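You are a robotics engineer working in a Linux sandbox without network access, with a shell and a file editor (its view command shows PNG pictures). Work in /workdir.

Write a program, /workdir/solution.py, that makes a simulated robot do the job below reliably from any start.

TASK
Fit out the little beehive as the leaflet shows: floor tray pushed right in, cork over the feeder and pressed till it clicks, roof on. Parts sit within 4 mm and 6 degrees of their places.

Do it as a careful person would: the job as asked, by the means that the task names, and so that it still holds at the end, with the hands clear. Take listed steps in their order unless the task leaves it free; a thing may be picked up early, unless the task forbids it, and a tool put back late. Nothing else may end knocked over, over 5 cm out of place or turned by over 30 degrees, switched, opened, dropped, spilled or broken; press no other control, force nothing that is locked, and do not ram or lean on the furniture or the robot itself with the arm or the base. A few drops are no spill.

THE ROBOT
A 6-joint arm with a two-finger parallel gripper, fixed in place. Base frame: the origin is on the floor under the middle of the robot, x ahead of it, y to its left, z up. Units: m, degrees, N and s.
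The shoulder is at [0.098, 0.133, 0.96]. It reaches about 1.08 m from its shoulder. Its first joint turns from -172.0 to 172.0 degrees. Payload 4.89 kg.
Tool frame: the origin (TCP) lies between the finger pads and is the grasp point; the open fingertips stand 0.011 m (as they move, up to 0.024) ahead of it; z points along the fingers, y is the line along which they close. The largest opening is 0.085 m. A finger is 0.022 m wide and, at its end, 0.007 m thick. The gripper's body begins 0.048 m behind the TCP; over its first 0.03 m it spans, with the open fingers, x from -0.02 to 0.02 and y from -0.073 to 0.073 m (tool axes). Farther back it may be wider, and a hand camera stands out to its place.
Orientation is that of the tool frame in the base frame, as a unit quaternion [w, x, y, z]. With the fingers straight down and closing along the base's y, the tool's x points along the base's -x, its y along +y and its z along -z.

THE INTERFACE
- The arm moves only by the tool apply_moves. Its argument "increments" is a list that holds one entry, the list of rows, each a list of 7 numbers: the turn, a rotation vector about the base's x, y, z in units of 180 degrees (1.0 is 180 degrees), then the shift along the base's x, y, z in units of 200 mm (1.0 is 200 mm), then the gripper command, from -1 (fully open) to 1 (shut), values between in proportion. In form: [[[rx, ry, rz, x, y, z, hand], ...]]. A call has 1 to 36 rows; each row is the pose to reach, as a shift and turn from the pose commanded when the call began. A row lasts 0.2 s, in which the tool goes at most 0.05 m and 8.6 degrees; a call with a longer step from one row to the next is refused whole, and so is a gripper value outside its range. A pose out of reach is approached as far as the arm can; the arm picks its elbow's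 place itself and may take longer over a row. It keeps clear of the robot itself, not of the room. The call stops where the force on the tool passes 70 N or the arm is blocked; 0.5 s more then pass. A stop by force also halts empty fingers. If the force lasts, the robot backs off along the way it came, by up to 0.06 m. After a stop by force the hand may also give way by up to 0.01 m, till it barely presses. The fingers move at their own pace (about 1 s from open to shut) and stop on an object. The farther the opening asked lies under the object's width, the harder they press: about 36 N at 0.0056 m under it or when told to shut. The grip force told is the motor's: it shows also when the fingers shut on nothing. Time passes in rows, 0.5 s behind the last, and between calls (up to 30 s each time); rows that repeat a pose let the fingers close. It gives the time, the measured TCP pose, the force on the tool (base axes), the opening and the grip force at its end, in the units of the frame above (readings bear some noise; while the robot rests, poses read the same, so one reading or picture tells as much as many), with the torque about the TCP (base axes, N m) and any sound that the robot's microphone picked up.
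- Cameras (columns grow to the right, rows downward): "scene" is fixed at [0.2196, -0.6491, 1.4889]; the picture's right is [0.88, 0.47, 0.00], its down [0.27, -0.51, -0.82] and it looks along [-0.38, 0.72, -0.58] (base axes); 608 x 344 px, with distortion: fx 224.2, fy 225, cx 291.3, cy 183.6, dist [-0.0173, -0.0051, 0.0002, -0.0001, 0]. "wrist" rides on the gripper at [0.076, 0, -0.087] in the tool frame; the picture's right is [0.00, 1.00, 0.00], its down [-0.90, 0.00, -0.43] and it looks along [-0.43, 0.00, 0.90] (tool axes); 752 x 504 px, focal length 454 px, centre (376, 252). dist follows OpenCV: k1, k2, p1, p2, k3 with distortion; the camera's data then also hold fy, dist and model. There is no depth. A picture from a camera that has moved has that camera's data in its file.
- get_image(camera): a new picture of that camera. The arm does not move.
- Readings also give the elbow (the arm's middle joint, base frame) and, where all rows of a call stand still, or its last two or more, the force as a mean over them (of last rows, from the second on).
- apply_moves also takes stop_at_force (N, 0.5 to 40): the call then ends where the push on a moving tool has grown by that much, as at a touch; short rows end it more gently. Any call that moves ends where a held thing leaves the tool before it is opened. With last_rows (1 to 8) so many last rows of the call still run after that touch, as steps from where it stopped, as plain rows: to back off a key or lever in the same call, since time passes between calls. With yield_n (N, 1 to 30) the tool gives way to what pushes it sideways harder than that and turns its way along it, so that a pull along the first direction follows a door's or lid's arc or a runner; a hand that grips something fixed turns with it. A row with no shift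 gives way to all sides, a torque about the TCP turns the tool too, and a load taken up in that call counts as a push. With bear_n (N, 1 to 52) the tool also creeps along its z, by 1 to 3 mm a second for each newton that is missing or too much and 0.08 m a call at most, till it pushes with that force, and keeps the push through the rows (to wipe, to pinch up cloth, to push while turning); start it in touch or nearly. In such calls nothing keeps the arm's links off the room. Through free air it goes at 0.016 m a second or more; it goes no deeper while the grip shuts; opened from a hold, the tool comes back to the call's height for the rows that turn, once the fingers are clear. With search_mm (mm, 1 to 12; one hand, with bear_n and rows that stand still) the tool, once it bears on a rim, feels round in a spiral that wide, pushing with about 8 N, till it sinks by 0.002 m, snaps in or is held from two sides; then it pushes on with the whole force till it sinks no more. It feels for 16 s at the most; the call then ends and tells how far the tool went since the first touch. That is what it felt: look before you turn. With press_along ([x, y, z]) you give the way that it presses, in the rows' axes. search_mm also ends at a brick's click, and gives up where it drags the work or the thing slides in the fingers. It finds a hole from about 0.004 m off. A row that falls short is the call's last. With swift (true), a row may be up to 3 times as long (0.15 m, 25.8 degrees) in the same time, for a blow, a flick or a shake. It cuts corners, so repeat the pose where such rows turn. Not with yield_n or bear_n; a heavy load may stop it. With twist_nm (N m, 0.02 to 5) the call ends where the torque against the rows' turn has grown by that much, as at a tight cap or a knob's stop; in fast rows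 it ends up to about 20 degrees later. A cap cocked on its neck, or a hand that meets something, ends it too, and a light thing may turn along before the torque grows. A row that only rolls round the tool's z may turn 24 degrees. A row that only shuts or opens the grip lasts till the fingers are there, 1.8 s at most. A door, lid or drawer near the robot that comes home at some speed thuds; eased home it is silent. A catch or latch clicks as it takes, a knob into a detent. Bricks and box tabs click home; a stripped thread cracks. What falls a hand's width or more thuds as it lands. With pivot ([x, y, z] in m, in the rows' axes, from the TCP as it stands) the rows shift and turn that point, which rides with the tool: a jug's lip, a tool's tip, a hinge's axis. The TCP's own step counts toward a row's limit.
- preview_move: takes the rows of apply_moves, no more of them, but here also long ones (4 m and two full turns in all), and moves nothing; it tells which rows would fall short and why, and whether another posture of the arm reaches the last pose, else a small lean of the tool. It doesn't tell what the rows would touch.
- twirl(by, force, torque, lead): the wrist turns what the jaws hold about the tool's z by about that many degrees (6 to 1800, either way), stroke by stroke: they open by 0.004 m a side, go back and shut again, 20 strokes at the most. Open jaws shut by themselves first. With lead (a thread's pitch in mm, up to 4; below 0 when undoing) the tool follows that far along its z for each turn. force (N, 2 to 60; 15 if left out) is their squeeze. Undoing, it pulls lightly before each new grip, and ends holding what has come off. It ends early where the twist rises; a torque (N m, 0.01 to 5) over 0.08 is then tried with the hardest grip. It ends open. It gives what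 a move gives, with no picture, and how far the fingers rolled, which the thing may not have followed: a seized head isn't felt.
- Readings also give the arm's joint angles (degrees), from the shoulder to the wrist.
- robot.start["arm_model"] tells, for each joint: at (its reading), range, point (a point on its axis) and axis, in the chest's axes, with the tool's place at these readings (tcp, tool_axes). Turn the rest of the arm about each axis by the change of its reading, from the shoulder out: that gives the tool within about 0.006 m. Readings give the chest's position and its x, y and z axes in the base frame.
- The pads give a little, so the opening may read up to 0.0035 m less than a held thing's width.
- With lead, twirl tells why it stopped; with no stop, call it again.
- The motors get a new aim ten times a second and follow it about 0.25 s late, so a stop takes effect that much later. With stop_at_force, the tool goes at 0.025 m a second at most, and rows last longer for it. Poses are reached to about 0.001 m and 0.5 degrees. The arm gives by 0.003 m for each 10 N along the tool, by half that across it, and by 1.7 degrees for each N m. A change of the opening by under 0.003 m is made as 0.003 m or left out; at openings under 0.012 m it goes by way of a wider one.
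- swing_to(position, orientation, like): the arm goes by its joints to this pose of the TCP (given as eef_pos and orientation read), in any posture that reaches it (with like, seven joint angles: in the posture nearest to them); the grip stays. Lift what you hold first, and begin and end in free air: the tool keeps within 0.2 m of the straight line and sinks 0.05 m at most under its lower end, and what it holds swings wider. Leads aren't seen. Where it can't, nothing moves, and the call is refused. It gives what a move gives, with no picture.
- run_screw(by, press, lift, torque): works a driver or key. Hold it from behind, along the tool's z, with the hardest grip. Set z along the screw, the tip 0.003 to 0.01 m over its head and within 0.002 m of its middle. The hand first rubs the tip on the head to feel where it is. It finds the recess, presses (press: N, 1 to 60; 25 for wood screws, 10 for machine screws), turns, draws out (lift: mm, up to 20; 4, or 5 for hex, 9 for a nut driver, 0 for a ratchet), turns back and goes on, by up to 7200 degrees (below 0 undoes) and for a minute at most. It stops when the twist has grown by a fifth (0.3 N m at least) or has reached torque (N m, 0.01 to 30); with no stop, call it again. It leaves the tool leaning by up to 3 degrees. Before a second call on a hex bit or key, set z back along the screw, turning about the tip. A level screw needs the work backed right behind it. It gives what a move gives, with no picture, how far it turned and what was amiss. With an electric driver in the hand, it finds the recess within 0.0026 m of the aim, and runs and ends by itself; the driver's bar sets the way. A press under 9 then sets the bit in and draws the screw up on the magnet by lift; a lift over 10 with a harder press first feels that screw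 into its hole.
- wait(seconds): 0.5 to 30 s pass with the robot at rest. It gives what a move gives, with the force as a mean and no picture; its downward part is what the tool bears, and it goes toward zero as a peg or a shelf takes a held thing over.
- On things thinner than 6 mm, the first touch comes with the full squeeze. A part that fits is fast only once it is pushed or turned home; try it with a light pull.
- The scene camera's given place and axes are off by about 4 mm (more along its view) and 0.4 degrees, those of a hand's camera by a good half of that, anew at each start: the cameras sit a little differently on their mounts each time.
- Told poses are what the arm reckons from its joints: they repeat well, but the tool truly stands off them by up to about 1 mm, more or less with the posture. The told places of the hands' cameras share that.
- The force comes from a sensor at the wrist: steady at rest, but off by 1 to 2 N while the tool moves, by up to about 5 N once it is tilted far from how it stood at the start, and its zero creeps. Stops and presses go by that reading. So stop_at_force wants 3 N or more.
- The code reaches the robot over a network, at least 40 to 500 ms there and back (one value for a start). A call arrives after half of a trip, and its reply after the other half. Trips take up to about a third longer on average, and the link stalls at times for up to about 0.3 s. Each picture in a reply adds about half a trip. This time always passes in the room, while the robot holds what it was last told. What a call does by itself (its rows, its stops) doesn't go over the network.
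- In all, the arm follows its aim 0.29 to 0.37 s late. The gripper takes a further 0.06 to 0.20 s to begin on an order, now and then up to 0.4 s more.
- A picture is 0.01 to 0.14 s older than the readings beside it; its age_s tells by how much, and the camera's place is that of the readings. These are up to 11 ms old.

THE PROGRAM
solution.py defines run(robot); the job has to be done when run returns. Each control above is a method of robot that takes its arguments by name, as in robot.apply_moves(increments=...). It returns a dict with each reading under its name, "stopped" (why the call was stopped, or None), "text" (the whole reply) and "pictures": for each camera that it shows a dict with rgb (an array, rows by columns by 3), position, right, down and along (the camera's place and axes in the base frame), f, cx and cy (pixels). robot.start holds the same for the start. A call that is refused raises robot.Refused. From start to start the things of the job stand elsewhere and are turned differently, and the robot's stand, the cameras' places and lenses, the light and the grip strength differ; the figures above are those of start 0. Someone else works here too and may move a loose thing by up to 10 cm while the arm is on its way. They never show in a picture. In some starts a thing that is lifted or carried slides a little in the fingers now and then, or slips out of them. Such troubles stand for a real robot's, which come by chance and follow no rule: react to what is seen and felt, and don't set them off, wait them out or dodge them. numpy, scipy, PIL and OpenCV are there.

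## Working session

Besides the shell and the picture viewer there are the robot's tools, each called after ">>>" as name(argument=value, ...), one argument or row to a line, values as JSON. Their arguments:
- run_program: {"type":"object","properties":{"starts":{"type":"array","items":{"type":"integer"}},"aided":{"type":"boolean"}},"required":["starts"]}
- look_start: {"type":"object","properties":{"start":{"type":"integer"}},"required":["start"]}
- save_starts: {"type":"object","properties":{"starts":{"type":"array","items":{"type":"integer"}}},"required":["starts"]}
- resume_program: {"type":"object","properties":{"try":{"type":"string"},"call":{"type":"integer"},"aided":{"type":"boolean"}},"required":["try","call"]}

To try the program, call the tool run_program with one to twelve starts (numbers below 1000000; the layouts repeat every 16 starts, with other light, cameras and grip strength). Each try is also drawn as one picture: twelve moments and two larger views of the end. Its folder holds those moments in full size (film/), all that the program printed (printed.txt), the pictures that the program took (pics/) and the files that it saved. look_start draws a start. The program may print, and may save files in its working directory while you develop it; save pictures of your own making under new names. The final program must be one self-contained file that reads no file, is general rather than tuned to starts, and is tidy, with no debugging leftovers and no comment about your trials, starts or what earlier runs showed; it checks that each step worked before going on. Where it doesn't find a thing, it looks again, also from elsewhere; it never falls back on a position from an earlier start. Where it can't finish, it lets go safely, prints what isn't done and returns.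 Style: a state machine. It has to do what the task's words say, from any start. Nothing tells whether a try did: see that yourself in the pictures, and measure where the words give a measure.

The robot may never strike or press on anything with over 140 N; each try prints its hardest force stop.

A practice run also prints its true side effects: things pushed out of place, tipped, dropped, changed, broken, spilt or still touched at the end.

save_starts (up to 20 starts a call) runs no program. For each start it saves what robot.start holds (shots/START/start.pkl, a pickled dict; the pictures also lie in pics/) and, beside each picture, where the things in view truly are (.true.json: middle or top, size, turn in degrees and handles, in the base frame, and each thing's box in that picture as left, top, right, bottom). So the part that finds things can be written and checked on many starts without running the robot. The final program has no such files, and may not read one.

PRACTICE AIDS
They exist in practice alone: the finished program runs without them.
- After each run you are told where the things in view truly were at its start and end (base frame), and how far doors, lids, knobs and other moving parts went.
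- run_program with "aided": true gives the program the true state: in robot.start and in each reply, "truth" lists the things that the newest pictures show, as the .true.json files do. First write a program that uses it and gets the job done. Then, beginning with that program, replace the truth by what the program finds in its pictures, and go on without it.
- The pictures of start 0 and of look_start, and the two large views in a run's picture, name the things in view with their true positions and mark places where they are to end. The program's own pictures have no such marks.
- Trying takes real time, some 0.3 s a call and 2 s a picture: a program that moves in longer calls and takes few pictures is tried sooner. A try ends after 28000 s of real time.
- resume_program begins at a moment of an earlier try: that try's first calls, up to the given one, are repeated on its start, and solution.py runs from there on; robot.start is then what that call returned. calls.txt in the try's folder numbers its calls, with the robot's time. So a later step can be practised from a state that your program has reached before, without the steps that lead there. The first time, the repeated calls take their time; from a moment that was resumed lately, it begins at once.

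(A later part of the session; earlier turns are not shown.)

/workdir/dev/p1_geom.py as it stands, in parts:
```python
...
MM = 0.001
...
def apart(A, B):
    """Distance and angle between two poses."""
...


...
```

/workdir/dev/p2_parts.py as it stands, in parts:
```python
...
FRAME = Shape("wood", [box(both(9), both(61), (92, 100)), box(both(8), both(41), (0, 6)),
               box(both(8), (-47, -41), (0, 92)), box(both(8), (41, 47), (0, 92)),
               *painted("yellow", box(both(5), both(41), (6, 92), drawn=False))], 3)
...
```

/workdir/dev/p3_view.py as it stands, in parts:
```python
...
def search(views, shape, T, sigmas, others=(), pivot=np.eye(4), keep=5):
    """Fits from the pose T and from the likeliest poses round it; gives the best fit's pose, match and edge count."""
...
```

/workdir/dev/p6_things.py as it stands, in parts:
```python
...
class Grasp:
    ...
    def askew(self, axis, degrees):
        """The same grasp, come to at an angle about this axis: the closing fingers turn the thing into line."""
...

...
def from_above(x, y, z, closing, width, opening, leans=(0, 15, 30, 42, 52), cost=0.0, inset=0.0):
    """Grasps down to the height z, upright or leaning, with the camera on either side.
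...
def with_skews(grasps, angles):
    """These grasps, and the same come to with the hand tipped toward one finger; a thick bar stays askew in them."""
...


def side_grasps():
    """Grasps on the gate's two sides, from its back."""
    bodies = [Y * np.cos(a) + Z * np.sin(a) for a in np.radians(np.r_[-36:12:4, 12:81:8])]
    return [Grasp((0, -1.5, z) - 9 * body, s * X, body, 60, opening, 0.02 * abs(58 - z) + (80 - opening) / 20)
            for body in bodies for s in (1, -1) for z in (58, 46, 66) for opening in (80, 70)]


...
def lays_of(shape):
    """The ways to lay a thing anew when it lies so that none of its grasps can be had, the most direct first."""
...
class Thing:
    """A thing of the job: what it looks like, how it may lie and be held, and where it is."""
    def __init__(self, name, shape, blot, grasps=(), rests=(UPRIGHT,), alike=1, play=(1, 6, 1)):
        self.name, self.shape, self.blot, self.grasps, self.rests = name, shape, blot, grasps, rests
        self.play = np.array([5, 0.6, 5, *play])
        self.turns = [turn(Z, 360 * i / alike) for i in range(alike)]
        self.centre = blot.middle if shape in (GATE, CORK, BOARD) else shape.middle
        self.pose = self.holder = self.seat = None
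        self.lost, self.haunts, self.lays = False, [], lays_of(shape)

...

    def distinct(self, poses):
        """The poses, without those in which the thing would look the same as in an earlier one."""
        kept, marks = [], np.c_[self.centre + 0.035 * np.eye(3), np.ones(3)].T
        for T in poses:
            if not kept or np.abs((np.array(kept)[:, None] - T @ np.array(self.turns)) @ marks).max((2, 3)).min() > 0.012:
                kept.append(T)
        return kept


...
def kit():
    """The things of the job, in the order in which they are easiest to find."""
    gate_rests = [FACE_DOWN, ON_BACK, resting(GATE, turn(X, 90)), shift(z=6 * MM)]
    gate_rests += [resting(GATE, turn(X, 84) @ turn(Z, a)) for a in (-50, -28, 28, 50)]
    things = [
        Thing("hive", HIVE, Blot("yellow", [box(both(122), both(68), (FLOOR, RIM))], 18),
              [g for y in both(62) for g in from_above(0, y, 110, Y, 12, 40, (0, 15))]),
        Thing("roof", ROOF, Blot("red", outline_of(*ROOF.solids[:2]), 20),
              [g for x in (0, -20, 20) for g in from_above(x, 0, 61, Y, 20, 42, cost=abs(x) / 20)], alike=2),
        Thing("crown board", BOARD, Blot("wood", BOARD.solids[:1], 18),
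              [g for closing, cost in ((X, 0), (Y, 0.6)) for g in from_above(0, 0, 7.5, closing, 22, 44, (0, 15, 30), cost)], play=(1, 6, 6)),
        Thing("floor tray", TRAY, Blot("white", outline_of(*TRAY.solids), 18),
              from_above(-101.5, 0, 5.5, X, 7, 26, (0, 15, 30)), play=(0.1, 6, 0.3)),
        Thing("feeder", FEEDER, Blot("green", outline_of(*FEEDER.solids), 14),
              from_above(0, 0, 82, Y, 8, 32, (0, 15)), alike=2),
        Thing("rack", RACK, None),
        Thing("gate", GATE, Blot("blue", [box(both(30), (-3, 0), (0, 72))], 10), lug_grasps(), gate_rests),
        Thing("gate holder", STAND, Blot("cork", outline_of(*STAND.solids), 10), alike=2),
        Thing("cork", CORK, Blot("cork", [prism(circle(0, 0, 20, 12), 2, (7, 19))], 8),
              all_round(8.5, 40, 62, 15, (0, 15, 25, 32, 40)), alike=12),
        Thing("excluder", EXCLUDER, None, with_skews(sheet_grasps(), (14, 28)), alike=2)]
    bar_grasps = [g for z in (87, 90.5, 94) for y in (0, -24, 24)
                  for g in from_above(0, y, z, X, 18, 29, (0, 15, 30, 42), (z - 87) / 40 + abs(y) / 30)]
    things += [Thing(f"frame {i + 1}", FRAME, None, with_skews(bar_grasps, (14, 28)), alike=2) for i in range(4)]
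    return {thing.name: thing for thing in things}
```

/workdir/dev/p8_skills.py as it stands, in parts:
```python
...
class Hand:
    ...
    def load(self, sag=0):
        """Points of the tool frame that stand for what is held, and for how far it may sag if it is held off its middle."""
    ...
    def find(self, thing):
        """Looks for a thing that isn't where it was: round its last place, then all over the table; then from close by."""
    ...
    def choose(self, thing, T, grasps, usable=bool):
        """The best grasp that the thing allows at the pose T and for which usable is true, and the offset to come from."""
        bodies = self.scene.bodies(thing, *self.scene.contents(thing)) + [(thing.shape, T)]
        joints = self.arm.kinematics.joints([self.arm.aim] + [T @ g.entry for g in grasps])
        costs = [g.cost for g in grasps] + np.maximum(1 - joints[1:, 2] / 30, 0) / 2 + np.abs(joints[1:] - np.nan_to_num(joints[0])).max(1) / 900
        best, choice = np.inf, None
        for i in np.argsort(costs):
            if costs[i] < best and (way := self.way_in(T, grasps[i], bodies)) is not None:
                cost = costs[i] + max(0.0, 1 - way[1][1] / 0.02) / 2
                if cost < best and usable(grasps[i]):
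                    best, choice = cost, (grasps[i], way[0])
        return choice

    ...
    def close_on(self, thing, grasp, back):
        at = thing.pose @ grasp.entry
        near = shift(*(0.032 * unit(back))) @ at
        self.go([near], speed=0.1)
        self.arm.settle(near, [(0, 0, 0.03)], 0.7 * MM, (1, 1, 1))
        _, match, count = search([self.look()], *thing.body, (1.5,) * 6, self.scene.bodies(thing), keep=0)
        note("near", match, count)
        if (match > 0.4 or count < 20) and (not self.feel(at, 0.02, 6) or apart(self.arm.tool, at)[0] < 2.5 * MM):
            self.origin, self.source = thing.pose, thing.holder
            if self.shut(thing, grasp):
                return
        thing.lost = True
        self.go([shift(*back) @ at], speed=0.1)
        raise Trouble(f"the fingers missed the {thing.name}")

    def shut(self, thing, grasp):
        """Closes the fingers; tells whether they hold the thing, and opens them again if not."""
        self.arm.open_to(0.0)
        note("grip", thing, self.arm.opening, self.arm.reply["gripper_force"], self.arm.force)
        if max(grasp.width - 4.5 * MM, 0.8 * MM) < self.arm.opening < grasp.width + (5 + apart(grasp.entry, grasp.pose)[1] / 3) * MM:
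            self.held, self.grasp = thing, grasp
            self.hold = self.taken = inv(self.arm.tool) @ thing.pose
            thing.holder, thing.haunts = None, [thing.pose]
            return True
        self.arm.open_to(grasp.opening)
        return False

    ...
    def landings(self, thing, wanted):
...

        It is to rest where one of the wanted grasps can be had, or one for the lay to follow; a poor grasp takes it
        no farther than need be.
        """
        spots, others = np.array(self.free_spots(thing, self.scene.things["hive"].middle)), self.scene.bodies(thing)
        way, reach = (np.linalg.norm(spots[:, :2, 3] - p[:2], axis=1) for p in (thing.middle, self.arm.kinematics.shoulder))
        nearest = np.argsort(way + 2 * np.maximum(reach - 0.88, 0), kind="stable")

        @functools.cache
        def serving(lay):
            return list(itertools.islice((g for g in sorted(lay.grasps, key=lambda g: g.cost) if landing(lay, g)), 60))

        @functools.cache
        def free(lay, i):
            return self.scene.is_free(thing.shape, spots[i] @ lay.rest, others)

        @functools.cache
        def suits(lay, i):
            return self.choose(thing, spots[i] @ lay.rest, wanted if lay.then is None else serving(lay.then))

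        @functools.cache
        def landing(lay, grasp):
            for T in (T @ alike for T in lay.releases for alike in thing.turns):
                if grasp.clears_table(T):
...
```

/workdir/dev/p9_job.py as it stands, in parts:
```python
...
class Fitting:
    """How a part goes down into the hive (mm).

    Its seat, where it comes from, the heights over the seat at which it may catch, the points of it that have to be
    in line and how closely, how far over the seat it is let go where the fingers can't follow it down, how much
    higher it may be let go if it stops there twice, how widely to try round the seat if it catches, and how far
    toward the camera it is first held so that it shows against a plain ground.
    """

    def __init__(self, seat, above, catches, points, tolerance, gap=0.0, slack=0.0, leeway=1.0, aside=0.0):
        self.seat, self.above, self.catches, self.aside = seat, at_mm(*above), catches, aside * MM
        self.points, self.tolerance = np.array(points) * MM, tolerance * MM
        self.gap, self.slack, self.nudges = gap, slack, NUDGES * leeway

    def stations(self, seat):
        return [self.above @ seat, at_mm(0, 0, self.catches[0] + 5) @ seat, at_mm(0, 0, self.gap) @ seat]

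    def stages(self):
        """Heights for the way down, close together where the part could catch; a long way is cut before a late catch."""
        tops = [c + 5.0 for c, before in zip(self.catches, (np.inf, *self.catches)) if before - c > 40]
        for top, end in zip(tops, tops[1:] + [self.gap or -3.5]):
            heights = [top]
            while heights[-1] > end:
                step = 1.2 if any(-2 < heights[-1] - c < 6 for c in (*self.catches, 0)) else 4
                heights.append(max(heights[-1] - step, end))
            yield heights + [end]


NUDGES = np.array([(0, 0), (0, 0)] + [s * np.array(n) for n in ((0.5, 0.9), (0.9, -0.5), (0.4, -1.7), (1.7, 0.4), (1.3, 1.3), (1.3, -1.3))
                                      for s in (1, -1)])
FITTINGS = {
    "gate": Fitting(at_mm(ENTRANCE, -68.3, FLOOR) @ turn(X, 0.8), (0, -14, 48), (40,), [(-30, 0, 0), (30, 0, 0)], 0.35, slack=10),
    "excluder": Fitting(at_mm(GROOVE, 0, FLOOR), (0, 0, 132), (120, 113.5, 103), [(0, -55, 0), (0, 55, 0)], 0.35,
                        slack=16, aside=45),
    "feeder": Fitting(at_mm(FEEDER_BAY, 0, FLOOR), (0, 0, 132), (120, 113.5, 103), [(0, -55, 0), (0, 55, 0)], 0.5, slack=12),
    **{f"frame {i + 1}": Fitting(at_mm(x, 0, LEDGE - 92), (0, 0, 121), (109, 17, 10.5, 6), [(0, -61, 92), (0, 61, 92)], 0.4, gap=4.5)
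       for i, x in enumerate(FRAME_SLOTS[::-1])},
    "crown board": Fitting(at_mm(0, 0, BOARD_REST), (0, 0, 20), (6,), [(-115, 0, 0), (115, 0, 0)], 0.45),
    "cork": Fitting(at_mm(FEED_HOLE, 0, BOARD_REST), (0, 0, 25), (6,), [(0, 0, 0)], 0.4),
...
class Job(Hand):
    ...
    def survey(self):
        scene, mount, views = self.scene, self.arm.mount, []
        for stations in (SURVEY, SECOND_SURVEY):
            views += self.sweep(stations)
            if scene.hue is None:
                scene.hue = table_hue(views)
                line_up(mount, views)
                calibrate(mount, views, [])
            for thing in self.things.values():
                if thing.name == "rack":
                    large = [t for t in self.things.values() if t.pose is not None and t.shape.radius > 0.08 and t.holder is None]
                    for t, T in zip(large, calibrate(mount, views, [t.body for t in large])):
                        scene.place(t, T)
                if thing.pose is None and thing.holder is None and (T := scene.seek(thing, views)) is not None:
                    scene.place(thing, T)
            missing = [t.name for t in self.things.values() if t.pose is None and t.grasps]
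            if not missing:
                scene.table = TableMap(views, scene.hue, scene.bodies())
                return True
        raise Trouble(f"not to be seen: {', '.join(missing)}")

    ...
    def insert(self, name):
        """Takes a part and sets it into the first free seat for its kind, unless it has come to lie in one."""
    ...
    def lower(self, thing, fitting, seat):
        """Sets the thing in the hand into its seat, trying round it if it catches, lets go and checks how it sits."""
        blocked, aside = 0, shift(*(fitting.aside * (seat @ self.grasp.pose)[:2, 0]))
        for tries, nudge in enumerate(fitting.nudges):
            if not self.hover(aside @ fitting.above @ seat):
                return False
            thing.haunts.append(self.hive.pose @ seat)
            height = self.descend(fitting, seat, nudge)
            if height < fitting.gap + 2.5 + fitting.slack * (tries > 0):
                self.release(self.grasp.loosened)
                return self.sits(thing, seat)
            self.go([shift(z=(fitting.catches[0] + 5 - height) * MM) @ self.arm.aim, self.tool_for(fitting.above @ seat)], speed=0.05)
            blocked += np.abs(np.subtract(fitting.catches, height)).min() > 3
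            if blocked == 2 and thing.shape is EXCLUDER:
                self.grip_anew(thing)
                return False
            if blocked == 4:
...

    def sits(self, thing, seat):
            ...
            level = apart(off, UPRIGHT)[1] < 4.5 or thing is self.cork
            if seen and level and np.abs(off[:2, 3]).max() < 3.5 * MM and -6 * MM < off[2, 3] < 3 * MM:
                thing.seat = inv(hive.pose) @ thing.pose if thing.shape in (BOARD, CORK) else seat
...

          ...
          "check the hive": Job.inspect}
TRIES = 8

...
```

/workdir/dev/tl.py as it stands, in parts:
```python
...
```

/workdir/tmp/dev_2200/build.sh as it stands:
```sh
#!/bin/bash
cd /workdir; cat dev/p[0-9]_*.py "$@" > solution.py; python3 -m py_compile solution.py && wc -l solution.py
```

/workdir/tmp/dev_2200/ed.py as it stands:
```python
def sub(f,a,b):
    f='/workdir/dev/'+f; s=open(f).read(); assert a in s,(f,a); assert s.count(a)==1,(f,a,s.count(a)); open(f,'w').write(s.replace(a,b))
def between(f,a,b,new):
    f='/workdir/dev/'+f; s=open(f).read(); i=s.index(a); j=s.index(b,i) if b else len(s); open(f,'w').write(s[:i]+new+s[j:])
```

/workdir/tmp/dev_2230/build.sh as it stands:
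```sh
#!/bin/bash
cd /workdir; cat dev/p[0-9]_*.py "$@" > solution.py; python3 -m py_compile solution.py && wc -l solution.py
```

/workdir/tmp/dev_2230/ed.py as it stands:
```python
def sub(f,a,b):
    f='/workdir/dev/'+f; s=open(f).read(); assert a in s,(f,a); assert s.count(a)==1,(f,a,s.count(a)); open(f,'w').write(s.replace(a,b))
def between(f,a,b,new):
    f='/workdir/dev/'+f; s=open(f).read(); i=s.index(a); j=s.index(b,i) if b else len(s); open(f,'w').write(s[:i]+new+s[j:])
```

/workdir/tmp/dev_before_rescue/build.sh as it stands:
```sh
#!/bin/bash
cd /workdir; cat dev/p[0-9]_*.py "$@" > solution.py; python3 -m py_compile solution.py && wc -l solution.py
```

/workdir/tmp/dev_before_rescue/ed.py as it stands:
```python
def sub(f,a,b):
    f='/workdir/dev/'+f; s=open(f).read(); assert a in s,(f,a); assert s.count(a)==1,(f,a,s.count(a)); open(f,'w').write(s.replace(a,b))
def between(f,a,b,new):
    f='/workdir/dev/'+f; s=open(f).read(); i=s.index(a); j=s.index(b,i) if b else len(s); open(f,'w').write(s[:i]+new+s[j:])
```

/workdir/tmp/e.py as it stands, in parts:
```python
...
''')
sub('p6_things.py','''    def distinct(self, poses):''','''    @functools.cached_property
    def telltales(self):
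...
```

View /workdir/tmp/o.png

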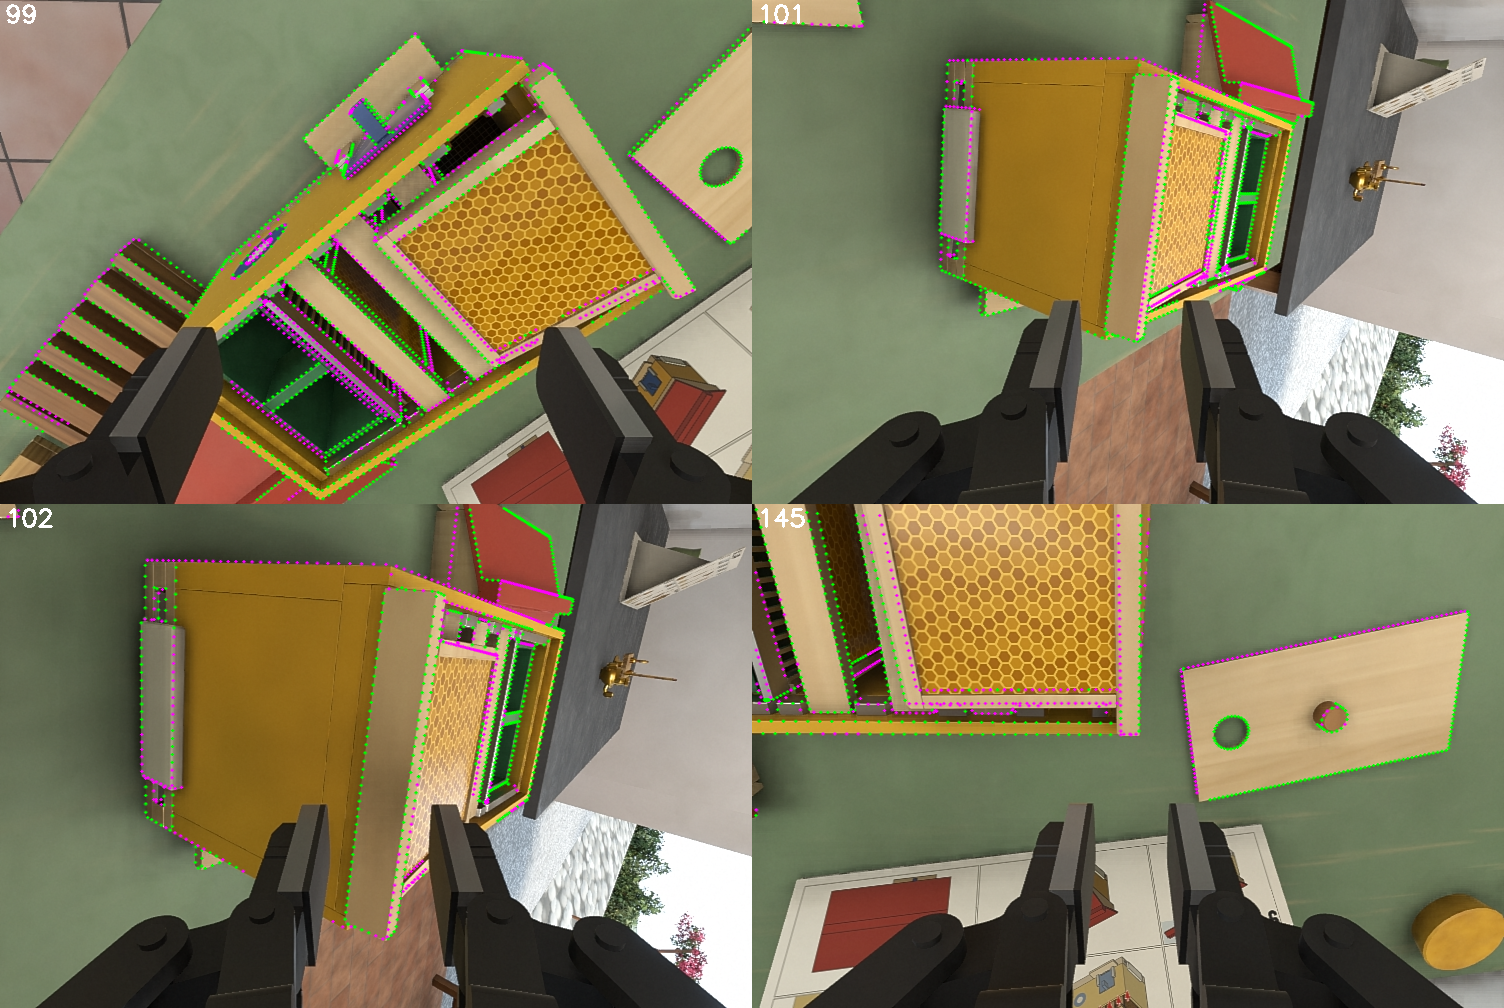

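```bash
cd /workdir; cat > tmp/p.py <<'EOF'
import sys; sys.path.insert(0,'dev')
from ed import *
sub('p6_things.py','''    bar_grasps = [g for z in (87, 90.5, 94) for y in (0, -24, 24)
                  for g in from_above(0, y, z, X, 18, 29, (0, 15, 30, 42), (z - 87) / 40 + abs(y) / 30)]
    things += [Thing(f"frame {i + 1}", FRAME, None, with_skews(bar_grasps, (14, 28)), alike=2) for i in range(4)]
''','''    things += [Thing(f"frame {i + 1}", FRAME, None, bar_grasps(), alike=2) for i in range(4)]
''')
sub('p6_things.py','''def side_grasps():''','''@functools.cache
def bar_grasps():
    """Grasps across a frame's top bar; the less deep they go, the less they may be askew."""
    return [grasp for z, skews in ((87, (14, 28)), (90.5, (14, 22)), (94, (12,))) for grasp in with_skews(
        [g for y in (0, -24, 24) for g in from_above(0, y, z, X, 18, 29, (0, 15, 30, 42), (z - 87) / 40 + abs(y) / 30)], skews)]


def side_grasps():''')
sub('p6_things.py','self.lost, self.haunts, self.lays = False, [], lays_of(shape)','self.lost, self.haunts, self.missed, self.lays = False, [], [], lays_of(shape)')
sub('p6_things.py','''    def distinct(self, poses):''','''    def has_missed(self, grasp):
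        """Whether the fingers have already shut in vain with about this grasp."""
        return any(np.all(np.less(apart(grasp.entry, T), (0.012, 20))) for T in self.missed)

    def distinct(self, poses):''')
sub('p8_skills.py','''            if costs[i] < best and (way :=''','''            if costs[i] < best and not thing.has_missed(grasps[i]) and (way :=''')
sub('p8_skills.py','''            if self.shut(thing, grasp):
                return
''','''            if self.shut(thing, grasp):
                return
            thing.missed += [grasp.entry] * (grasp.cost > 1)
''')
sub('p8_skills.py','''            thing.holder, thing.haunts = None, [thing.pose]
            return True''','''            thing.holder, thing.haunts, thing.missed = None, [thing.pose], []
            return True''')
sub('p9_job.py','''            for thing in self.things.values():
                if thing.lost:
                    self.find(thing)
''','''            for thing in self.things.values():
                if thing.lost:
                    self.find(thing)
                else:
                    thing.missed = []
''')
sub('p9_job.py','TRIES = 8','TRIES = 12')
EOF
python3 tmp/p.py
cat > dev/judge.py <<'EOF'
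# judge.py PREFIX.. : last seen true offsets of the parts in the hive's frame (aided runs)
import sys,glob,pickle,os,numpy as np
N={'floor tray':[(-23.5,15,-51)],'entrance gate':[(None,)],'queen excluder':[(45,15,8)],'feeder':[(80.9,15,5)],'comb frame':[(x,15,14) for x in(-88.7,-53,-17.3,18.4)],'crown board':[(0,15,77)],'cork':[(81,15,76)],'hive roof':[(0,15,95)]}
N['entrance gate']=[(-52.5,-66.5,-11)]
for R in sorted(r for a in sys.argv[1:] for r in glob.glob(f'/workdir/runs/{a}*')):
    last={}
    for f in sorted(glob.glob(R+'/v_*.pkl')):
        d=pickle.load(open(f,'rb')); ts=d['truth'] or []; h=[t for t in ts if t['name']=='hive body']
        if not h: continue
        h=h[0]; a=np.radians(h['yaw']); M=np.array([[np.cos(a),np.sin(a),0],[-np.sin(a),np.cos(a),0],[0,0,1]])
        for t in ts:
            if t['name'] in N:
                p=M@(np.array(t['centre'])-h['centre'])*1000; e=p-np.array(N[t['name']]); i=np.linalg.norm(e,axis=1).argmin()
                if np.linalg.norm(e[i])<15 or t['name']!='comb frame':
                    last[t['name'][-5:]+(str(i) if t['name']=='comb frame' else '')]=(e[i],0 if t['name']=='cork' else (t['yaw']-h['yaw']+90)%180-90,t.get('tilt',0))
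    worst=max(last.items(),key=lambda kv:np.linalg.norm(kv[1][0])) if last else None
    print(os.path.basename(R),len(last),' '.join('%s %s %d/%d'%(k.strip(),np.round(e).astype(int),y,tl) for k,(e,y,tl) in last.items() if np.linalg.norm(e)>2.3 or abs(y)>2 or tl>2))
EOF
python3 dev/judge.py 039 036
```

```text
036_start112 11 
036_start113 11 
036_start114 11 
036_start115 11 
036_start116 11 
036_start117 11 
036_start118 11 
036_start119 11 
036_start120 11 
036_start121 11 
036_start122 11 
036_start123 7 tray [-63 215  -8] 68/0 gate [-323 -388  -57] -9/67 luder [-316 -311  -18] 66/2 eeder [ 98 450 -26] 65/0 board [ 264  255 -139] 61/0 roof [ -68 -300 -130] 68/0 cork [-444 -250 -139] 0/0
039_start123 11 board [ 1 -1  3] 0/3 cork [ 0 -1  3] 0/3
039_start124 11 
039_start125 11 
039_start126 11 board [ 0 -1  3] 0/3 cork [1 0 3] 0/3
039_start127 7 tray [274  47  -8] -55/0 gate [-458   33  -57] -67/67 luder [-398   22  -18] 8/2 eeder [365  84 -26] 19/0 board [ 297 -151 -139] 2/0 roof [-366 -263 -130] -87/0 cork [-608   68 -139] 0/0
039_start128 10 board [ 223  270 -139] 69/0 roof [ -72 -287 -130] 72/0 cork [-460 -368 -139] 0/0
039_start129 11 
039_start130 11 
039_start131 11 
039_start132 11 
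039_start133 11 
039_start134 11 
```

```bash
cd /workdir; for r in 039_start123 039_start126; do sed -n '/STATE put the crown board/,/STATE put the roof/p' runs/$r/log.txt | cut -c1-150 | tail -42; python3 dev/tl.py $r "crown"; done
```

```text
#390 v117 t1046 draw out [0.0 0.0 25.0|0.0 0.0 0.0]
#392 v118 t1048 hold crown board 0.7561 142 [-0.2 -0.3 0.6|-0.1 0.0 -0.1]
#392 v118 t1048 sight 60
#394 v119 t1056 hold crown board 0.6443 139 [0.4 -0.3 0.2|-0.2 0.0 0.1]
#394 v119 t1056 refit hive [0.9 -0.0 0.3|0.0 -0.0 0.0] 0.8738 139
#399 v119 t1065 settle 4 [0.251 0.432 0.823]
#400 v119 t1068 lowered crown board [-0.3 -0.0 2.8|0.2 -0.2 0.1]
#401 v119 t1069 sight 60
#402 v120 t1069 hold crown board 0.3743 143 [-0.1 -0.3 -0.1|-0.1 -0.0 0.1]
#402 v120 t1069 slid crown board 0.7414 123 [0.5 -0.0 0.4|-0.2 -3.4 0.1]
#402 v120 t1069 refit hive [-0.3 -0.1 0.0|0.0 -0.0 0.0] 0.852 150
#411 v120 t1084 settle 8 [0.488 0.327 0.485]
#412 v120 t1087 lowered crown board [0.2 -0.0 2.3|-0.0 -0.1 -0.1]
#417 v121 t1096 refit hive [-0.4 -0.6 0.1|-0.0 0.0 -0.0] 0.6902 426
#417 v121 t1096 refit crown board [0.2 -0.9 3.9|-1.5 -0.4 0.0] 0.7594 233
#417 v121 t1096 sits crown board True [0.2 -0.9 3.9|-1.5 -0.4 0.0]
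#421 v123 t1106 refit hive [-0.5 -0.3 0.0|-0.0 0.0 -0.0] 0.6217 1217
#421 v123 t1106 refit crown board [0.5 -0.9 2.7|-3.0 -0.0 -0.1] 0.7216 576
#421 v123 t1106 sits crown board True [0.5 -0.9 2.7|-3.0 -0.0 -0.1]
#421 v123 t1106 STATE put the cork in
#421 v123 t1106 grasp cork [0.0 0.0 31.1|142.8 -109.6 0.0] 0 [ 0.   -0.    0.09]
#424 v124 t1114 refit cork [-0.6 0.6 0.4|0.0 0.0 0.3] 0.7156 51
#426 v124 t1118 settle 1 [0.079 0.52  0.111]
#427 v125 t1118 near 0.764 52
#429 v125 t1123 grip cork 0.0396 30.1 [-0.88 -0.36  0.49]
#429 v125 t1123 draw out [0.0 0.0 25.0|0.0 0.0 0.0]
#431 v126 t1126 hold cork 0.5856 33 [-0.1 -0.1 0.0|-0.2 0.0 -0.0]
#431 v126 t1126 slid cork 0.8672 35 [-0.8 -0.1 1.6|-0.5 0.4 -0.0]
#431 v126 t1126 sight 119
#433 v127 t1135 hold cork 0.7104 36 [-0.3 0.3 -0.3|-0.3 -0.0 -0.0]
#433 v127 t1135 refit hive [0.2 0.1 -0.2|0.0 -0.0 0.0] 0.7381 212
#435 v127 t1138 settle 1 [0.184 0.222 0.194]
#436 v127 t1142 lowered cork [-0.3 0.1 -0.3|0.0 0.1 0.2]
#439 v128 t1146 refit hive [-0.1 -0.1 0.3|-0.0 -0.0 -0.0] 0.7716 284
#439 v128 t1146 refit cork [-0.1 -0.6 -0.0|0.1 0.0 -0.0] 0.7145 51
#439 v128 t1146 sits cork True [-0.1 -0.6 -0.0|0.1 0.0 -0.0]
#439 v128 t1146 STATE press the cork till it clicks
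#441 v129 t1149 refit hive [0.1 0.1 -0.1|0.0 0.0 0.0] 0.7524 263
#444 v129 t1159    reply stopped in row 22: the force on the tool changed by as much as was asked; the commanded pose now lies on the row's line, as f
#444 v129 t1159 press 22 [-0.3 0.8 -3.7|-0.3 -0.4 -0.1] [-1.4 -0.2  4.2]
#451 v131 t1178 refit hive [-0.2 0.3 -0.5|-0.0 0.0 -0.1] 0.6912 751
#451 v131 t1178 STATE put the roof on
0 crown board [437 557 751 130   0] 
118 crown board [436 558 776 130   0] held
119 crown board [581 220 911  69   0] held
120 crown board [582 221 911  69   3] held
121 crown board [582 221 893  69   3] 
#256 v72 t540 STATE put the crown board in
#256 v72 t540 grasp crown board [0.0 0.0 31.7|127.3 -127.3 0.0] 0 [0.   0.   0.09]
#259 v73 t546 refit crown board [0.1 0.2 0.1|0.0 -0.0 0.1] 0.8942 213
#260 v73 t548 settle 0 [0.065 0.298 0.2  ]
#261 v74 t548 near 0.8572 186
#263 v74 t552 grip crown board 0.022 29.4 [-0.2   1.64  0.7 ]
#263 v74 t552 draw out [-2.9 -2.9 27.9|0.0 0.0 0.0]
#265 v75 t555 hold crown board 0.7881 118 [0.3 0.7 0.2|0.2 -0.0 -0.1]
#265 v75 t555 sight 77
#267 v76 t564 hold crown board 0.6248 133 [0.5 0.1 0.1|-0.1 0.0 0.1]
#267 v76 t564 refit hive [0.4 0.3 0.0|0.0 0.0 -0.0] 0.7898 152
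#270 v76 t568 settle 2 [0.268 0.392 0.251]
#271 v76 t571 lowered crown board [0.2 0.0 2.5|-0.2 0.0 0.0]
#276 v77 t578 refit hive [0.1 0.5 -0.4|0.0 -0.0 0.0] 0.7085 515
#276 v77 t578 refit crown board [0.3 -1.0 2.5|-3.0 -0.0 0.0] 0.9102 234
#276 v77 t578 sits crown board True [0.3 -1.0 2.5|-3.0 -0.0 0.0]
#276 v77 t578 STATE put the cork in
#276 v77 t578 grasp cork [0.0 0.0 31.1|46.6 173.9 0.0] 0 [ 0.   -0.    0.09]
#279 v78 t584 refit cork [-0.1 0.2 -0.2|0.0 0.1 0.6] 0.7525 51
#280 v78 t586 settle 0 [0.623 0.009 0.072]
#281 v79 t586 near 0.8829 52
#283 v79 t590 grip cork 0.0392 28.8 [-0.08  0.95  0.64]
#283 v79 t590 draw out [0.0 0.0 25.0|0.0 0.0 0.0]
#285 v80 t592 hold cork 0.6576 33 [-0.3 -0.3 -0.0|0.2 0.0 0.0]
#285 v80 t592 slid cork 0.9462 33 [-0.7 -0.3 0.8|0.5 0.8 -0.0]
#285 v80 t592 slid cork 0.9518 33 [-0.7 -0.3 0.7|0.5 1.0 -0.0]
#285 v80 t592 sight 70
#287 v81 t600 hold cork 0.9505 33 [0.1 0.1 0.0|0.3 0.0 -0.0]
#287 v81 t600 refit hive [-0.3 -0.0 0.2|-0.0 -0.0 -0.1] 0.8131 148
#288 v81 t602 settle 0 [0.042 0.041 0.354]
#289 v81 t605 lowered cork [0.1 0.1 0.4|-0.0 0.2 0.2]
#292 v82 t608 refit hive [0.1 -0.1 -0.1|0.0 -0.0 0.0] 0.8034 229
#292 v82 t608 refit cork [-0.1 0.4 0.6|0.0 0.0 -0.0] 0.8295 51
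#292 v82 t608 sits cork True [-0.1 0.4 0.6|0.0 0.0 -0.0]
#292 v82 t608 STATE press the cork till it clicks
#294 v83 t611 refit hive [-0.2 -0.1 0.1|-0.0 0.0 0.0] 0.7844 205
#297 v83 t619    reply stopped in row 21: the force on the tool changed by as much as was asked; the commanded pose now lies on the row's line, as far
#297 v83 t619 press 22 [-0.1 -0.2 -4.4|0.1 0.7 0.3] [-0.3  0.8  3.2]
#303 v85 t631 refit hive [0.2 -0.1 0.0|-0.0 0.0 -0.0] 0.8151 756
#303 v85 t631 STATE put the roof on
0 crown board [509 465 751 -43   0] 
75 crown board [506 462 779 -43   0] held
76 crown board [621 220 911  67   0] held
77 crown board [621 220 893  67   3] 
```

```bash
cd /workdir; cat > dev/stats.py <<'EOF'
# stats.py PREFIX.. : lowered / sits statistics per part
import sys,glob,re,collections,numpy as np
np.set_printoptions(precision=1,suppress=True,linewidth=200)
L=collections.defaultdict(list); S=collections.defaultdict(list)
for R in sorted(r for a in sys.argv[1:] for r in glob.glob(f'/workdir/runs/{a}*')):
    for l in open(R+'/log.txt'):
        m=re.search(r' (lowered|sits) (.*?)(?: \d)?(?: True)? \[(.*?)\]',l)
        if m and 'False' not in l: (L if m[1]=='lowered' else S)[m[2]].append([float(x) for x in m[3].replace('|',' ').split()])
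for k in L:
    a=np.array(L[k]); s=np.array(S[k])
    print(k,len(a),'\n  lowered z',np.sort(a[:,2]) if len(a)<70 else np.percentile(a[:,2],(0,5,25,50,75,85,90,93,96,98,100)))
    print('  sits mean',np.median(s,0),'p2',np.percentile(s,2,0),'p98',np.percentile(s,98,0))
EOF
python3 dev/stats.py 031 033 036 039; python3 dev/judge.py 031 033 | awk 'NF>2' | cut -c1-200
```

```text
gate 55 
  lowered z [-2.2 -2.2 -1.9 -0.7 -0.6 -0.4 -0.3 -0.2 -0.2 -0.1 -0.1  0.   0.1  0.1  0.1  0.1  0.2  0.2  0.2  0.3  0.3  0.3  0.3  0.3  0.3  0.3  0.3  0.4  0.4  0.4  0.4  0.4  0.4  0.4  0.5  0.5  0.5  0.6  0.7
  0.7  0.8  0.9  1.1  1.2  5.3 10.2 12.8 20.1 20.6 28.5 31.7 36.2 39.  39.5 39.8]
  sits mean [ 0.   0.1 -0.4  0.1  0.  -0.2] p2 [-0.4 -0.7 -1.  -0.3 -0.3 -0.8] p98 [0.6 0.9 0.3 0.5 0.3 0.5]
excluder 55 
  lowered z [ -0.9  -0.8  -0.8  -0.8  -0.6  -0.6  -0.6  -0.6  -0.6  -0.6  -0.6  -0.5  -0.5  -0.5  -0.5  -0.5  -0.4  -0.4  -0.4  -0.4  -0.4  -0.3  -0.3  -0.3  -0.3  -0.3  -0.3  -0.3  -0.2  -0.2  -0.2  -0.2  -0.1
  -0.1  -0.1  -0.1  -0.1  -0.    0.    0.1   0.1   0.2   0.4   0.7   4.4   4.5   5.6   6.3   6.6 108.3 108.5 109.  109.1 109.2 113.9]
  sits mean [ 0.2  0.  -0.6 -0.1  0.   0. ] p2 [-1.  -0.6 -1.3 -0.2 -0.5 -0.3] p98 [1.2 0.4 0.6 0.1 0.6 0.3]
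feeder 45 
  lowered z [-0.9 -0.8 -0.6 -0.5 -0.5 -0.5 -0.4 -0.4 -0.4 -0.4 -0.4 -0.3 -0.3 -0.3 -0.2 -0.2 -0.2 -0.2 -0.2 -0.2 -0.2 -0.2 -0.2 -0.2 -0.1 -0.1 -0.1 -0.1 -0.1  0.  -0.  -0.  -0.  -0.  -0.   0.   0.1  0.1  0.1
  0.1  0.1  0.2  0.3  0.3  4.5]
  sits mean [ 0.   0.1 -0.5  0.   0.  -0.1] p2 [-1.2 -0.7 -0.9 -0.4 -0.6 -0.4] p98 [1.7 0.7 0.4 0.5 0.4 0.2]
frame 180 
  lowered z [ 3.8  4.   4.2  4.5  4.8  4.9  4.9  5.   5.1 17.9 19.2]
  sits mean [ 0.  -0.4  1.5  0.   0.   0. ] p2 [-0.4 -1.5  0.  -0.4 -0.1 -0.3] p98 [0.4 2.  2.7 0.2 0.1 0.2]
crown board 51 
  lowered z [-1.5 -1.4 -1.4 -1.4 -1.3 -1.3 -1.2 -1.2 -1.2 -1.2 -1.1 -1.1 -1.1 -1.1 -1.1 -1.1 -1.1 -1.  -1.  -1.  -1.  -1.  -0.9 -0.9 -0.9 -0.8 -0.8 -0.8 -0.8 -0.8 -0.7 -0.6 -0.5 -0.5 -0.5 -0.2 -0.1  2.1  2.3
  2.3  2.4  2.5  2.5  2.5  2.5  2.7  2.8  3.3  3.4  6.   6.6]
  sits mean [ 0.4 -0.1 -0.7 -0.1  0.   0. ] p2 [-0.1 -0.9 -1.7 -3.  -1.8 -0.2] p98 [1.4 0.9 3.5 0.2 0.3 0.2]
cork 44 
  lowered z [-0.8 -0.5 -0.5 -0.3 -0.3 -0.3 -0.2 -0.1 -0.1 -0.1 -0.   0.2  0.3  0.3  0.3  0.3  0.3  0.4  0.4  0.5  0.5  0.5  0.6  0.6  0.6  0.6  0.7  0.7  0.8  0.9  1.   1.   1.   1.1  1.2  1.2  1.4  1.5  1.7
  1.7  1.8  2.   2.3  2.6]
  sits mean [0.  0.  0.2 0.  0.  0. ] p2 [-0.6 -0.6 -0.3 -0.1 -0.1  0. ] p98 [0.4 0.4 1.4 0.1 0.1 0. ]
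roof 66 
  lowered z [-0.2 -0.1 -0.1  0.   0.1  0.2  0.2  0.2  0.2  0.2  0.2  0.3  0.3  0.3  0.3  0.3  0.4  0.4  0.4  0.4  0.5  0.5  0.5  0.5  0.6  0.6  0.6  0.6  0.6  0.6  0.7  0.7  0.8  0.8  0.8  0.8  0.9  1.   1.1
  1.1  1.3  1.3  4.   5.4  5.6  5.6  5.7  7.3  9.2 13.2 13.3 13.7 14.2 14.3 14.4 14.6 14.9 15.2 15.3 15.4 15.7 15.8 16.1 16.1 16.5 16.6]
  sits mean [ 0.1 -0.2  0.   0.   0.1 -0.1] p2 [-1.3 -1.5 -1.  -0.7 -0.2 -0.7] p98 [2.8 1.8 0.6 0.7 0.3 0.6]
031_start74 11 board [2 0 4] 0/2 cork [2 1 6] 0/2
031_start76 7 tray [278   0   3] 0/1 gate [415 219 -57] 41/67 luder [281 269 -18] 58/2 eeder [-300 -366  -26] 82/0 board [-187 -164 -139] 64/0 roof [ 129  335 -130] 54/0 cork [ 367  418 -139] 0/0
031_start77 11 roof [ -97 -400 -130] 60/0
033_start93 11 board [ 2 -1  3] 0/2 cork [ 1 -1  6] 0/2
033_start96 7 luder [  50 -184  -58] -18/66 eeder [-37 442 -26] 84/0 board [ 223  272 -139] 69/0 roof [ -74 -285 -130] 72/0 cork [-461 -367 -139] 0/0
```

```bash
cd /workdir; cat > tmp/p.py <<'EOF'
import sys; sys.path.insert(0,'dev')
from ed import *
f='p9_job.py'
sub(f,'''    in line and how closely, how far over the seat it is let go where the fingers can't follow it down, how much
    higher it may be let go if it stops there twice, how widely to try round the seat if it catches, and how far
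    toward the camera it is first held so that it shows against a plain ground.
''','''    in line and how closely, how far over the seat it is let go where the fingers can't follow it down, how proud of
    that it may stop and still be in, how much higher it may be let go if it stops there twice, how widely to try
    round the seat if it catches, and how far toward the camera it is first held to show against a plain ground.
''')
sub(f,'gap=0.0, slack=0.0, leeway','gap=0.0, proud=2.5, slack=0.0, leeway')
sub(f,'self.gap, self.slack, self.nudges = gap, slack, NUDGES * leeway','self.gap, self.proud, self.slack, self.nudges = gap, proud, slack, NUDGES * leeway')
sub(f,'[(-115, 0, 0), (115, 0, 0)], 0.45),','[(-115, 0, 0), (115, 0, 0)], 0.45, proud=0.8),')
sub(f,'height < fitting.gap + 2.5 + fitting.slack','height < fitting.gap + fitting.proud + fitting.slack')
sub(f,'and -6 * MM < off[2, 3] < 3 * MM:','and -6 < off[2, 3] / MM < FITTINGS[thing.name].proud + 0.6:')
EOF
python3 tmp/p.py
for r in runs/03[1369]*; do grep -h "lowered crown\|slid crown\|sits crown" $r/log.txt | awk -v r=$r '{print r,$0}' | cut -c6-120; done | awk '{c[$1]++; l[$1]=l[$1] "\n" $0} END{for(k in c) if(c[k]>2) print l[k]}' | head -70
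```

```text
031_start79 #286 v80 t588 slid crown board 0.8118 160 [0.5 -0.1 0.3|0.0 -0.1 0.1]
031_start79 #295 v81 t609 lowered crown board [0.2 -0.3 -1.3|-0.0 -0.1 -0.3]
031_start79 #300 v82 t617 sits crown board True [0.3 -0.1 -1.0|-0.3 0.0 -0.3]

036_start117 #322 v102 t772 slid crown board 0.6644 151 [0.5 0.5 4.3|0.1 0.0 1.2]
036_start117 #322 v102 t772 slid crown board 0.6663 152 [0.5 0.5 4.3|0.1 0.0 1.2]
036_start117 #322 v102 t772 slid crown board 0.6665 152 [0.5 0.5 4.3|0.1 0.0 1.2]
036_start117 #322 v102 t772 slid crown board 0.6685 153 [0.5 0.6 4.3|0.1 0.1 1.2]
036_start117 #322 v102 t772 slid crown board 0.6688 153 [0.5 0.6 4.3|0.1 0.0 1.2]
036_start117 #328 v102 t783 lowered crown board [0.1 -0.1 -1.0|-0.1 -0.0 -0.1]
036_start117 #333 v103 t791 sits crown board True [0.6 0.5 -1.4|-0.2 0.2 -0.0]

039_start130 #295 v82 t758 lowered crown board [-0.0 -0.6 6.6|-0.2 -0.0 0.3]
039_start130 #301 v83 t768 lowered crown board [0.3 0.4 3.3|0.1 -0.6 0.1]
039_start130 #307 v84 t779 lowered crown board [0.4 0.7 -0.1|0.1 -0.3 -0.1]
039_start130 #312 v85 t788 sits crown board True [0.3 0.9 -0.6|-0.0 -0.0 0.0]

036_start118 #284 v76 t620 lowered crown board [0.2 0.1 2.7|0.2 0.7 -0.2]
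036_start118 #291 v77 t630 lowered crown board [0.4 -0.3 2.5|-0.0 -0.4 -0.1]
036_start118 #296 v78 t638 sits crown board True [1.0 0.2 3.3|-0.1 -1.7 -0.1]
036_start118 #300 v80 t648 sits crown board True [1.1 -0.2 2.7|-0.2 -1.8 -0.0]

039_start123 #400 v119 t1068 lowered crown board [-0.3 -0.0 2.8|0.2 -0.2 0.1]
039_start123 #402 v120 t1069 slid crown board 0.7414 123 [0.5 -0.0 0.4|-0.2 -3.4 0.1]
039_start123 #412 v120 t1087 lowered crown board [0.2 -0.0 2.3|-0.0 -0.1 -0.1]
039_start123 #417 v121 t1096 sits crown board True [0.2 -0.9 3.9|-1.5 -0.4 0.0]
039_start123 #421 v123 t1106 sits crown board True [0.5 -0.9 2.7|-3.0 -0.0 -0.1]

033_start93 #290 v83 t642 lowered crown board [0.8 -0.2 2.1|-0.1 -0.5 0.1]
033_start93 #295 v84 t650 sits crown board True [1.1 -0.8 3.4|-0.2 -1.7 0.2]
033_start93 #297 v85 t654 sits crown board True [1.0 0.2 2.7|-0.3 -1.9 0.1]

033_start104 #352 v100 t962 lowered crown board [0.4 0.1 6.0|0.2 -0.0 0.1]
033_start104 #356 v101 t970 lowered crown board [0.4 0.1 -1.0|0.2 -0.1 -0.0]
033_start104 #361 v102 t978 sits crown board True [0.4 0.0 -0.7|-0.1 0.0 -0.0]

039_start133 #497 v159 t1547 slid crown board 0.7558 158 [-0.1 0.4 5.5|0.0 -0.1 -1.1]
039_start133 #497 v159 t1547 slid crown board 0.7579 157 [-0.1 0.4 5.4|0.0 -0.0 -1.1]
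039_start133 #508 v159 t1569 lowered crown board [0.1 0.4 -1.0|0.0 -0.0 -0.0]
039_start133 #513 v160 t1579 sits crown board True [0.3 0.7 -1.4|-0.2 0.2 -0.0]

031_start66 #267 v73 t528 lowered crown board [0.0 0.1 3.4|0.1 0.2 -0.2]
031_start66 #278 v74 t542 lowered crown board [0.6 -0.2 2.5|0.2 -0.7 -0.1]
031_start66 #283 v75 t550 sits crown board True [0.8 0.4 3.5|-0.1 -1.8 -0.1]
031_start66 #296 v79 t570 lowered crown board [0.4 0.1 -0.8|-0.1 -0.1 0.1]
031_start66 #301 v80 t577 sits crown board True [0.5 0.9 -0.6|-0.1 -0.0 -0.0]

036_start120 #289 v83 t669 lowered crown board [0.1 0.0 2.5|0.1 -0.4 0.1]
036_start120 #295 v84 t678 lowered crown board [0.0 -0.6 -1.1|-0.3 -0.1 0.2]
036_start120 #300 v85 t686 sits crown board True [0.3 -0.5 -0.6|-0.0 -0.1 0.1]

031_start68 #336 v106 t829 slid crown board 0.8096 160 [0.4 -0.1 4.6|-0.1 -0.1 0.7]
031_start68 #336 v106 t829 slid crown board 0.8097 160 [0.4 -0.1 4.6|-0.1 -0.1 0.7]
031_start68 #345 v106 t843 lowered crown board [0.3 -0.0 -0.8|-0.2 -0.1 -0.2]
031_start68 #350 v107 t852 sits crown board True [0.4 -0.4 -1.4|0.2 0.2 -0.2]

036_start121 #374 v116 t932 slid crown board 0.7597 149 [0.4 -0.1 2.8|-0.3 -0.1 -0.0]
036_start121 #374 v116 t932 slid crown board 0.7627 149 [0.4 -0.1 2.8|-0.3 -0.1 -0.0]
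036_start121 #376 v116 t937 lowered crown board [0.6 -0.4 -0.7|-0.1 -0.1 -0.0]
036_start121 #381 v117 t945 sits crown board True [0.6 -0.7 -1.0|0.2 0.2 -0.1]
```

```bash
cd /workdir; cat >> dev/judge.py <<'EOF'
    for k,(e,y,tl) in last.items():
        if np.linalg.norm(e)<4: globals().setdefault('A',{}).setdefault(k,[]).append(np.r_[e,y])
if os.environ.get('M'):
    np.set_printoptions(precision=2,suppress=True)
    for k,a in A.items(): print(k,len(a),np.mean(a,0),np.std(a,0))
EOF
M=1 python3 dev/judge.py 031 033 036 039 | tail -11; grep -h "lowered crown" runs/03[1369]*/log.txt | sed 's/.*\[//; s/|/ /; s/\]//' | awk '{x+=$1;y+=$2;n++} END{print x/n,y/n,n}'; sed -n '/^HIVE/,/^TRAY/p;/^BOARD/,/^CORK/p' dev/p2_parts.py | head -60
```

```text
 tray 45 [-0.7   0.28  0.    0.  ] [0.41 0.68 0.   0.  ]
 gate 45 [-0.49 -0.58  0.    0.09] [0.72 0.55 0.   0.35]
luder 44 [ 0.12 -0.41  0.   -0.02] [0.5  0.47 0.   0.26]
eeder 44 [-0.39  0.05  0.   -0.05] [0.7  0.46 0.   0.47]
board 42 [0.38 0.01 0.21 0.  ] [0.6  0.62 0.77 0.  ]
 roof 42 [ 0.12 -0.23  0.   -0.07] [0.7  0.54 0.   0.4 ]
cork 41 [ 0.39 -0.07  0.15  0.  ] [0.53 0.53 0.65 0.  ]
frame3 44 [ 0.79 -0.15  0.   -0.09] [0.47 0.64 0.   0.29]
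frame2 44 [ 0.26  0.12  0.   -0.02] [0.42 0.68 0.   0.34]
frame1 44 [ 0.04 -0.04  0.    0.  ] [0.53 0.79 0.   0.3 ]
frame0 43 [-0.37  0.18  0.   -0.02] [0.37 1.01 0.   0.34]
0.209804 -0.0215686 51
HIVE = hive_shape()
RACK = rack_shape()
TRAY = Shape("white", [prism([(-98, -55), (100, -55), (105, -50), (105, 50), (100, 55), (-98, 55)], 2, (0, 3)),
BOARD = Shape("wood", [box(both(115), both(61), (0, 6)), prism(circle(0, 0, 11, 16), 2, (6, 21))], 4,
              [(np.c_[circle(FEED_HOLE, 0, 15, 32), np.full(32, 6)], Z)])
CORK = Shape("cork", [prism(circle(0, 0, 20, 32), 2, (7, 19)), prism(circle(0, 0, 14), 2, (0, 7), drawn=False)], 3)
```

```bash
cd /workdir; dev/build.sh dev/dbg.py; df -h /workdir | tail -1; du -sh runs
```

```text
2426 solution.py
/dev/vda        252G   22G   60G  27% /
20G	runs
```

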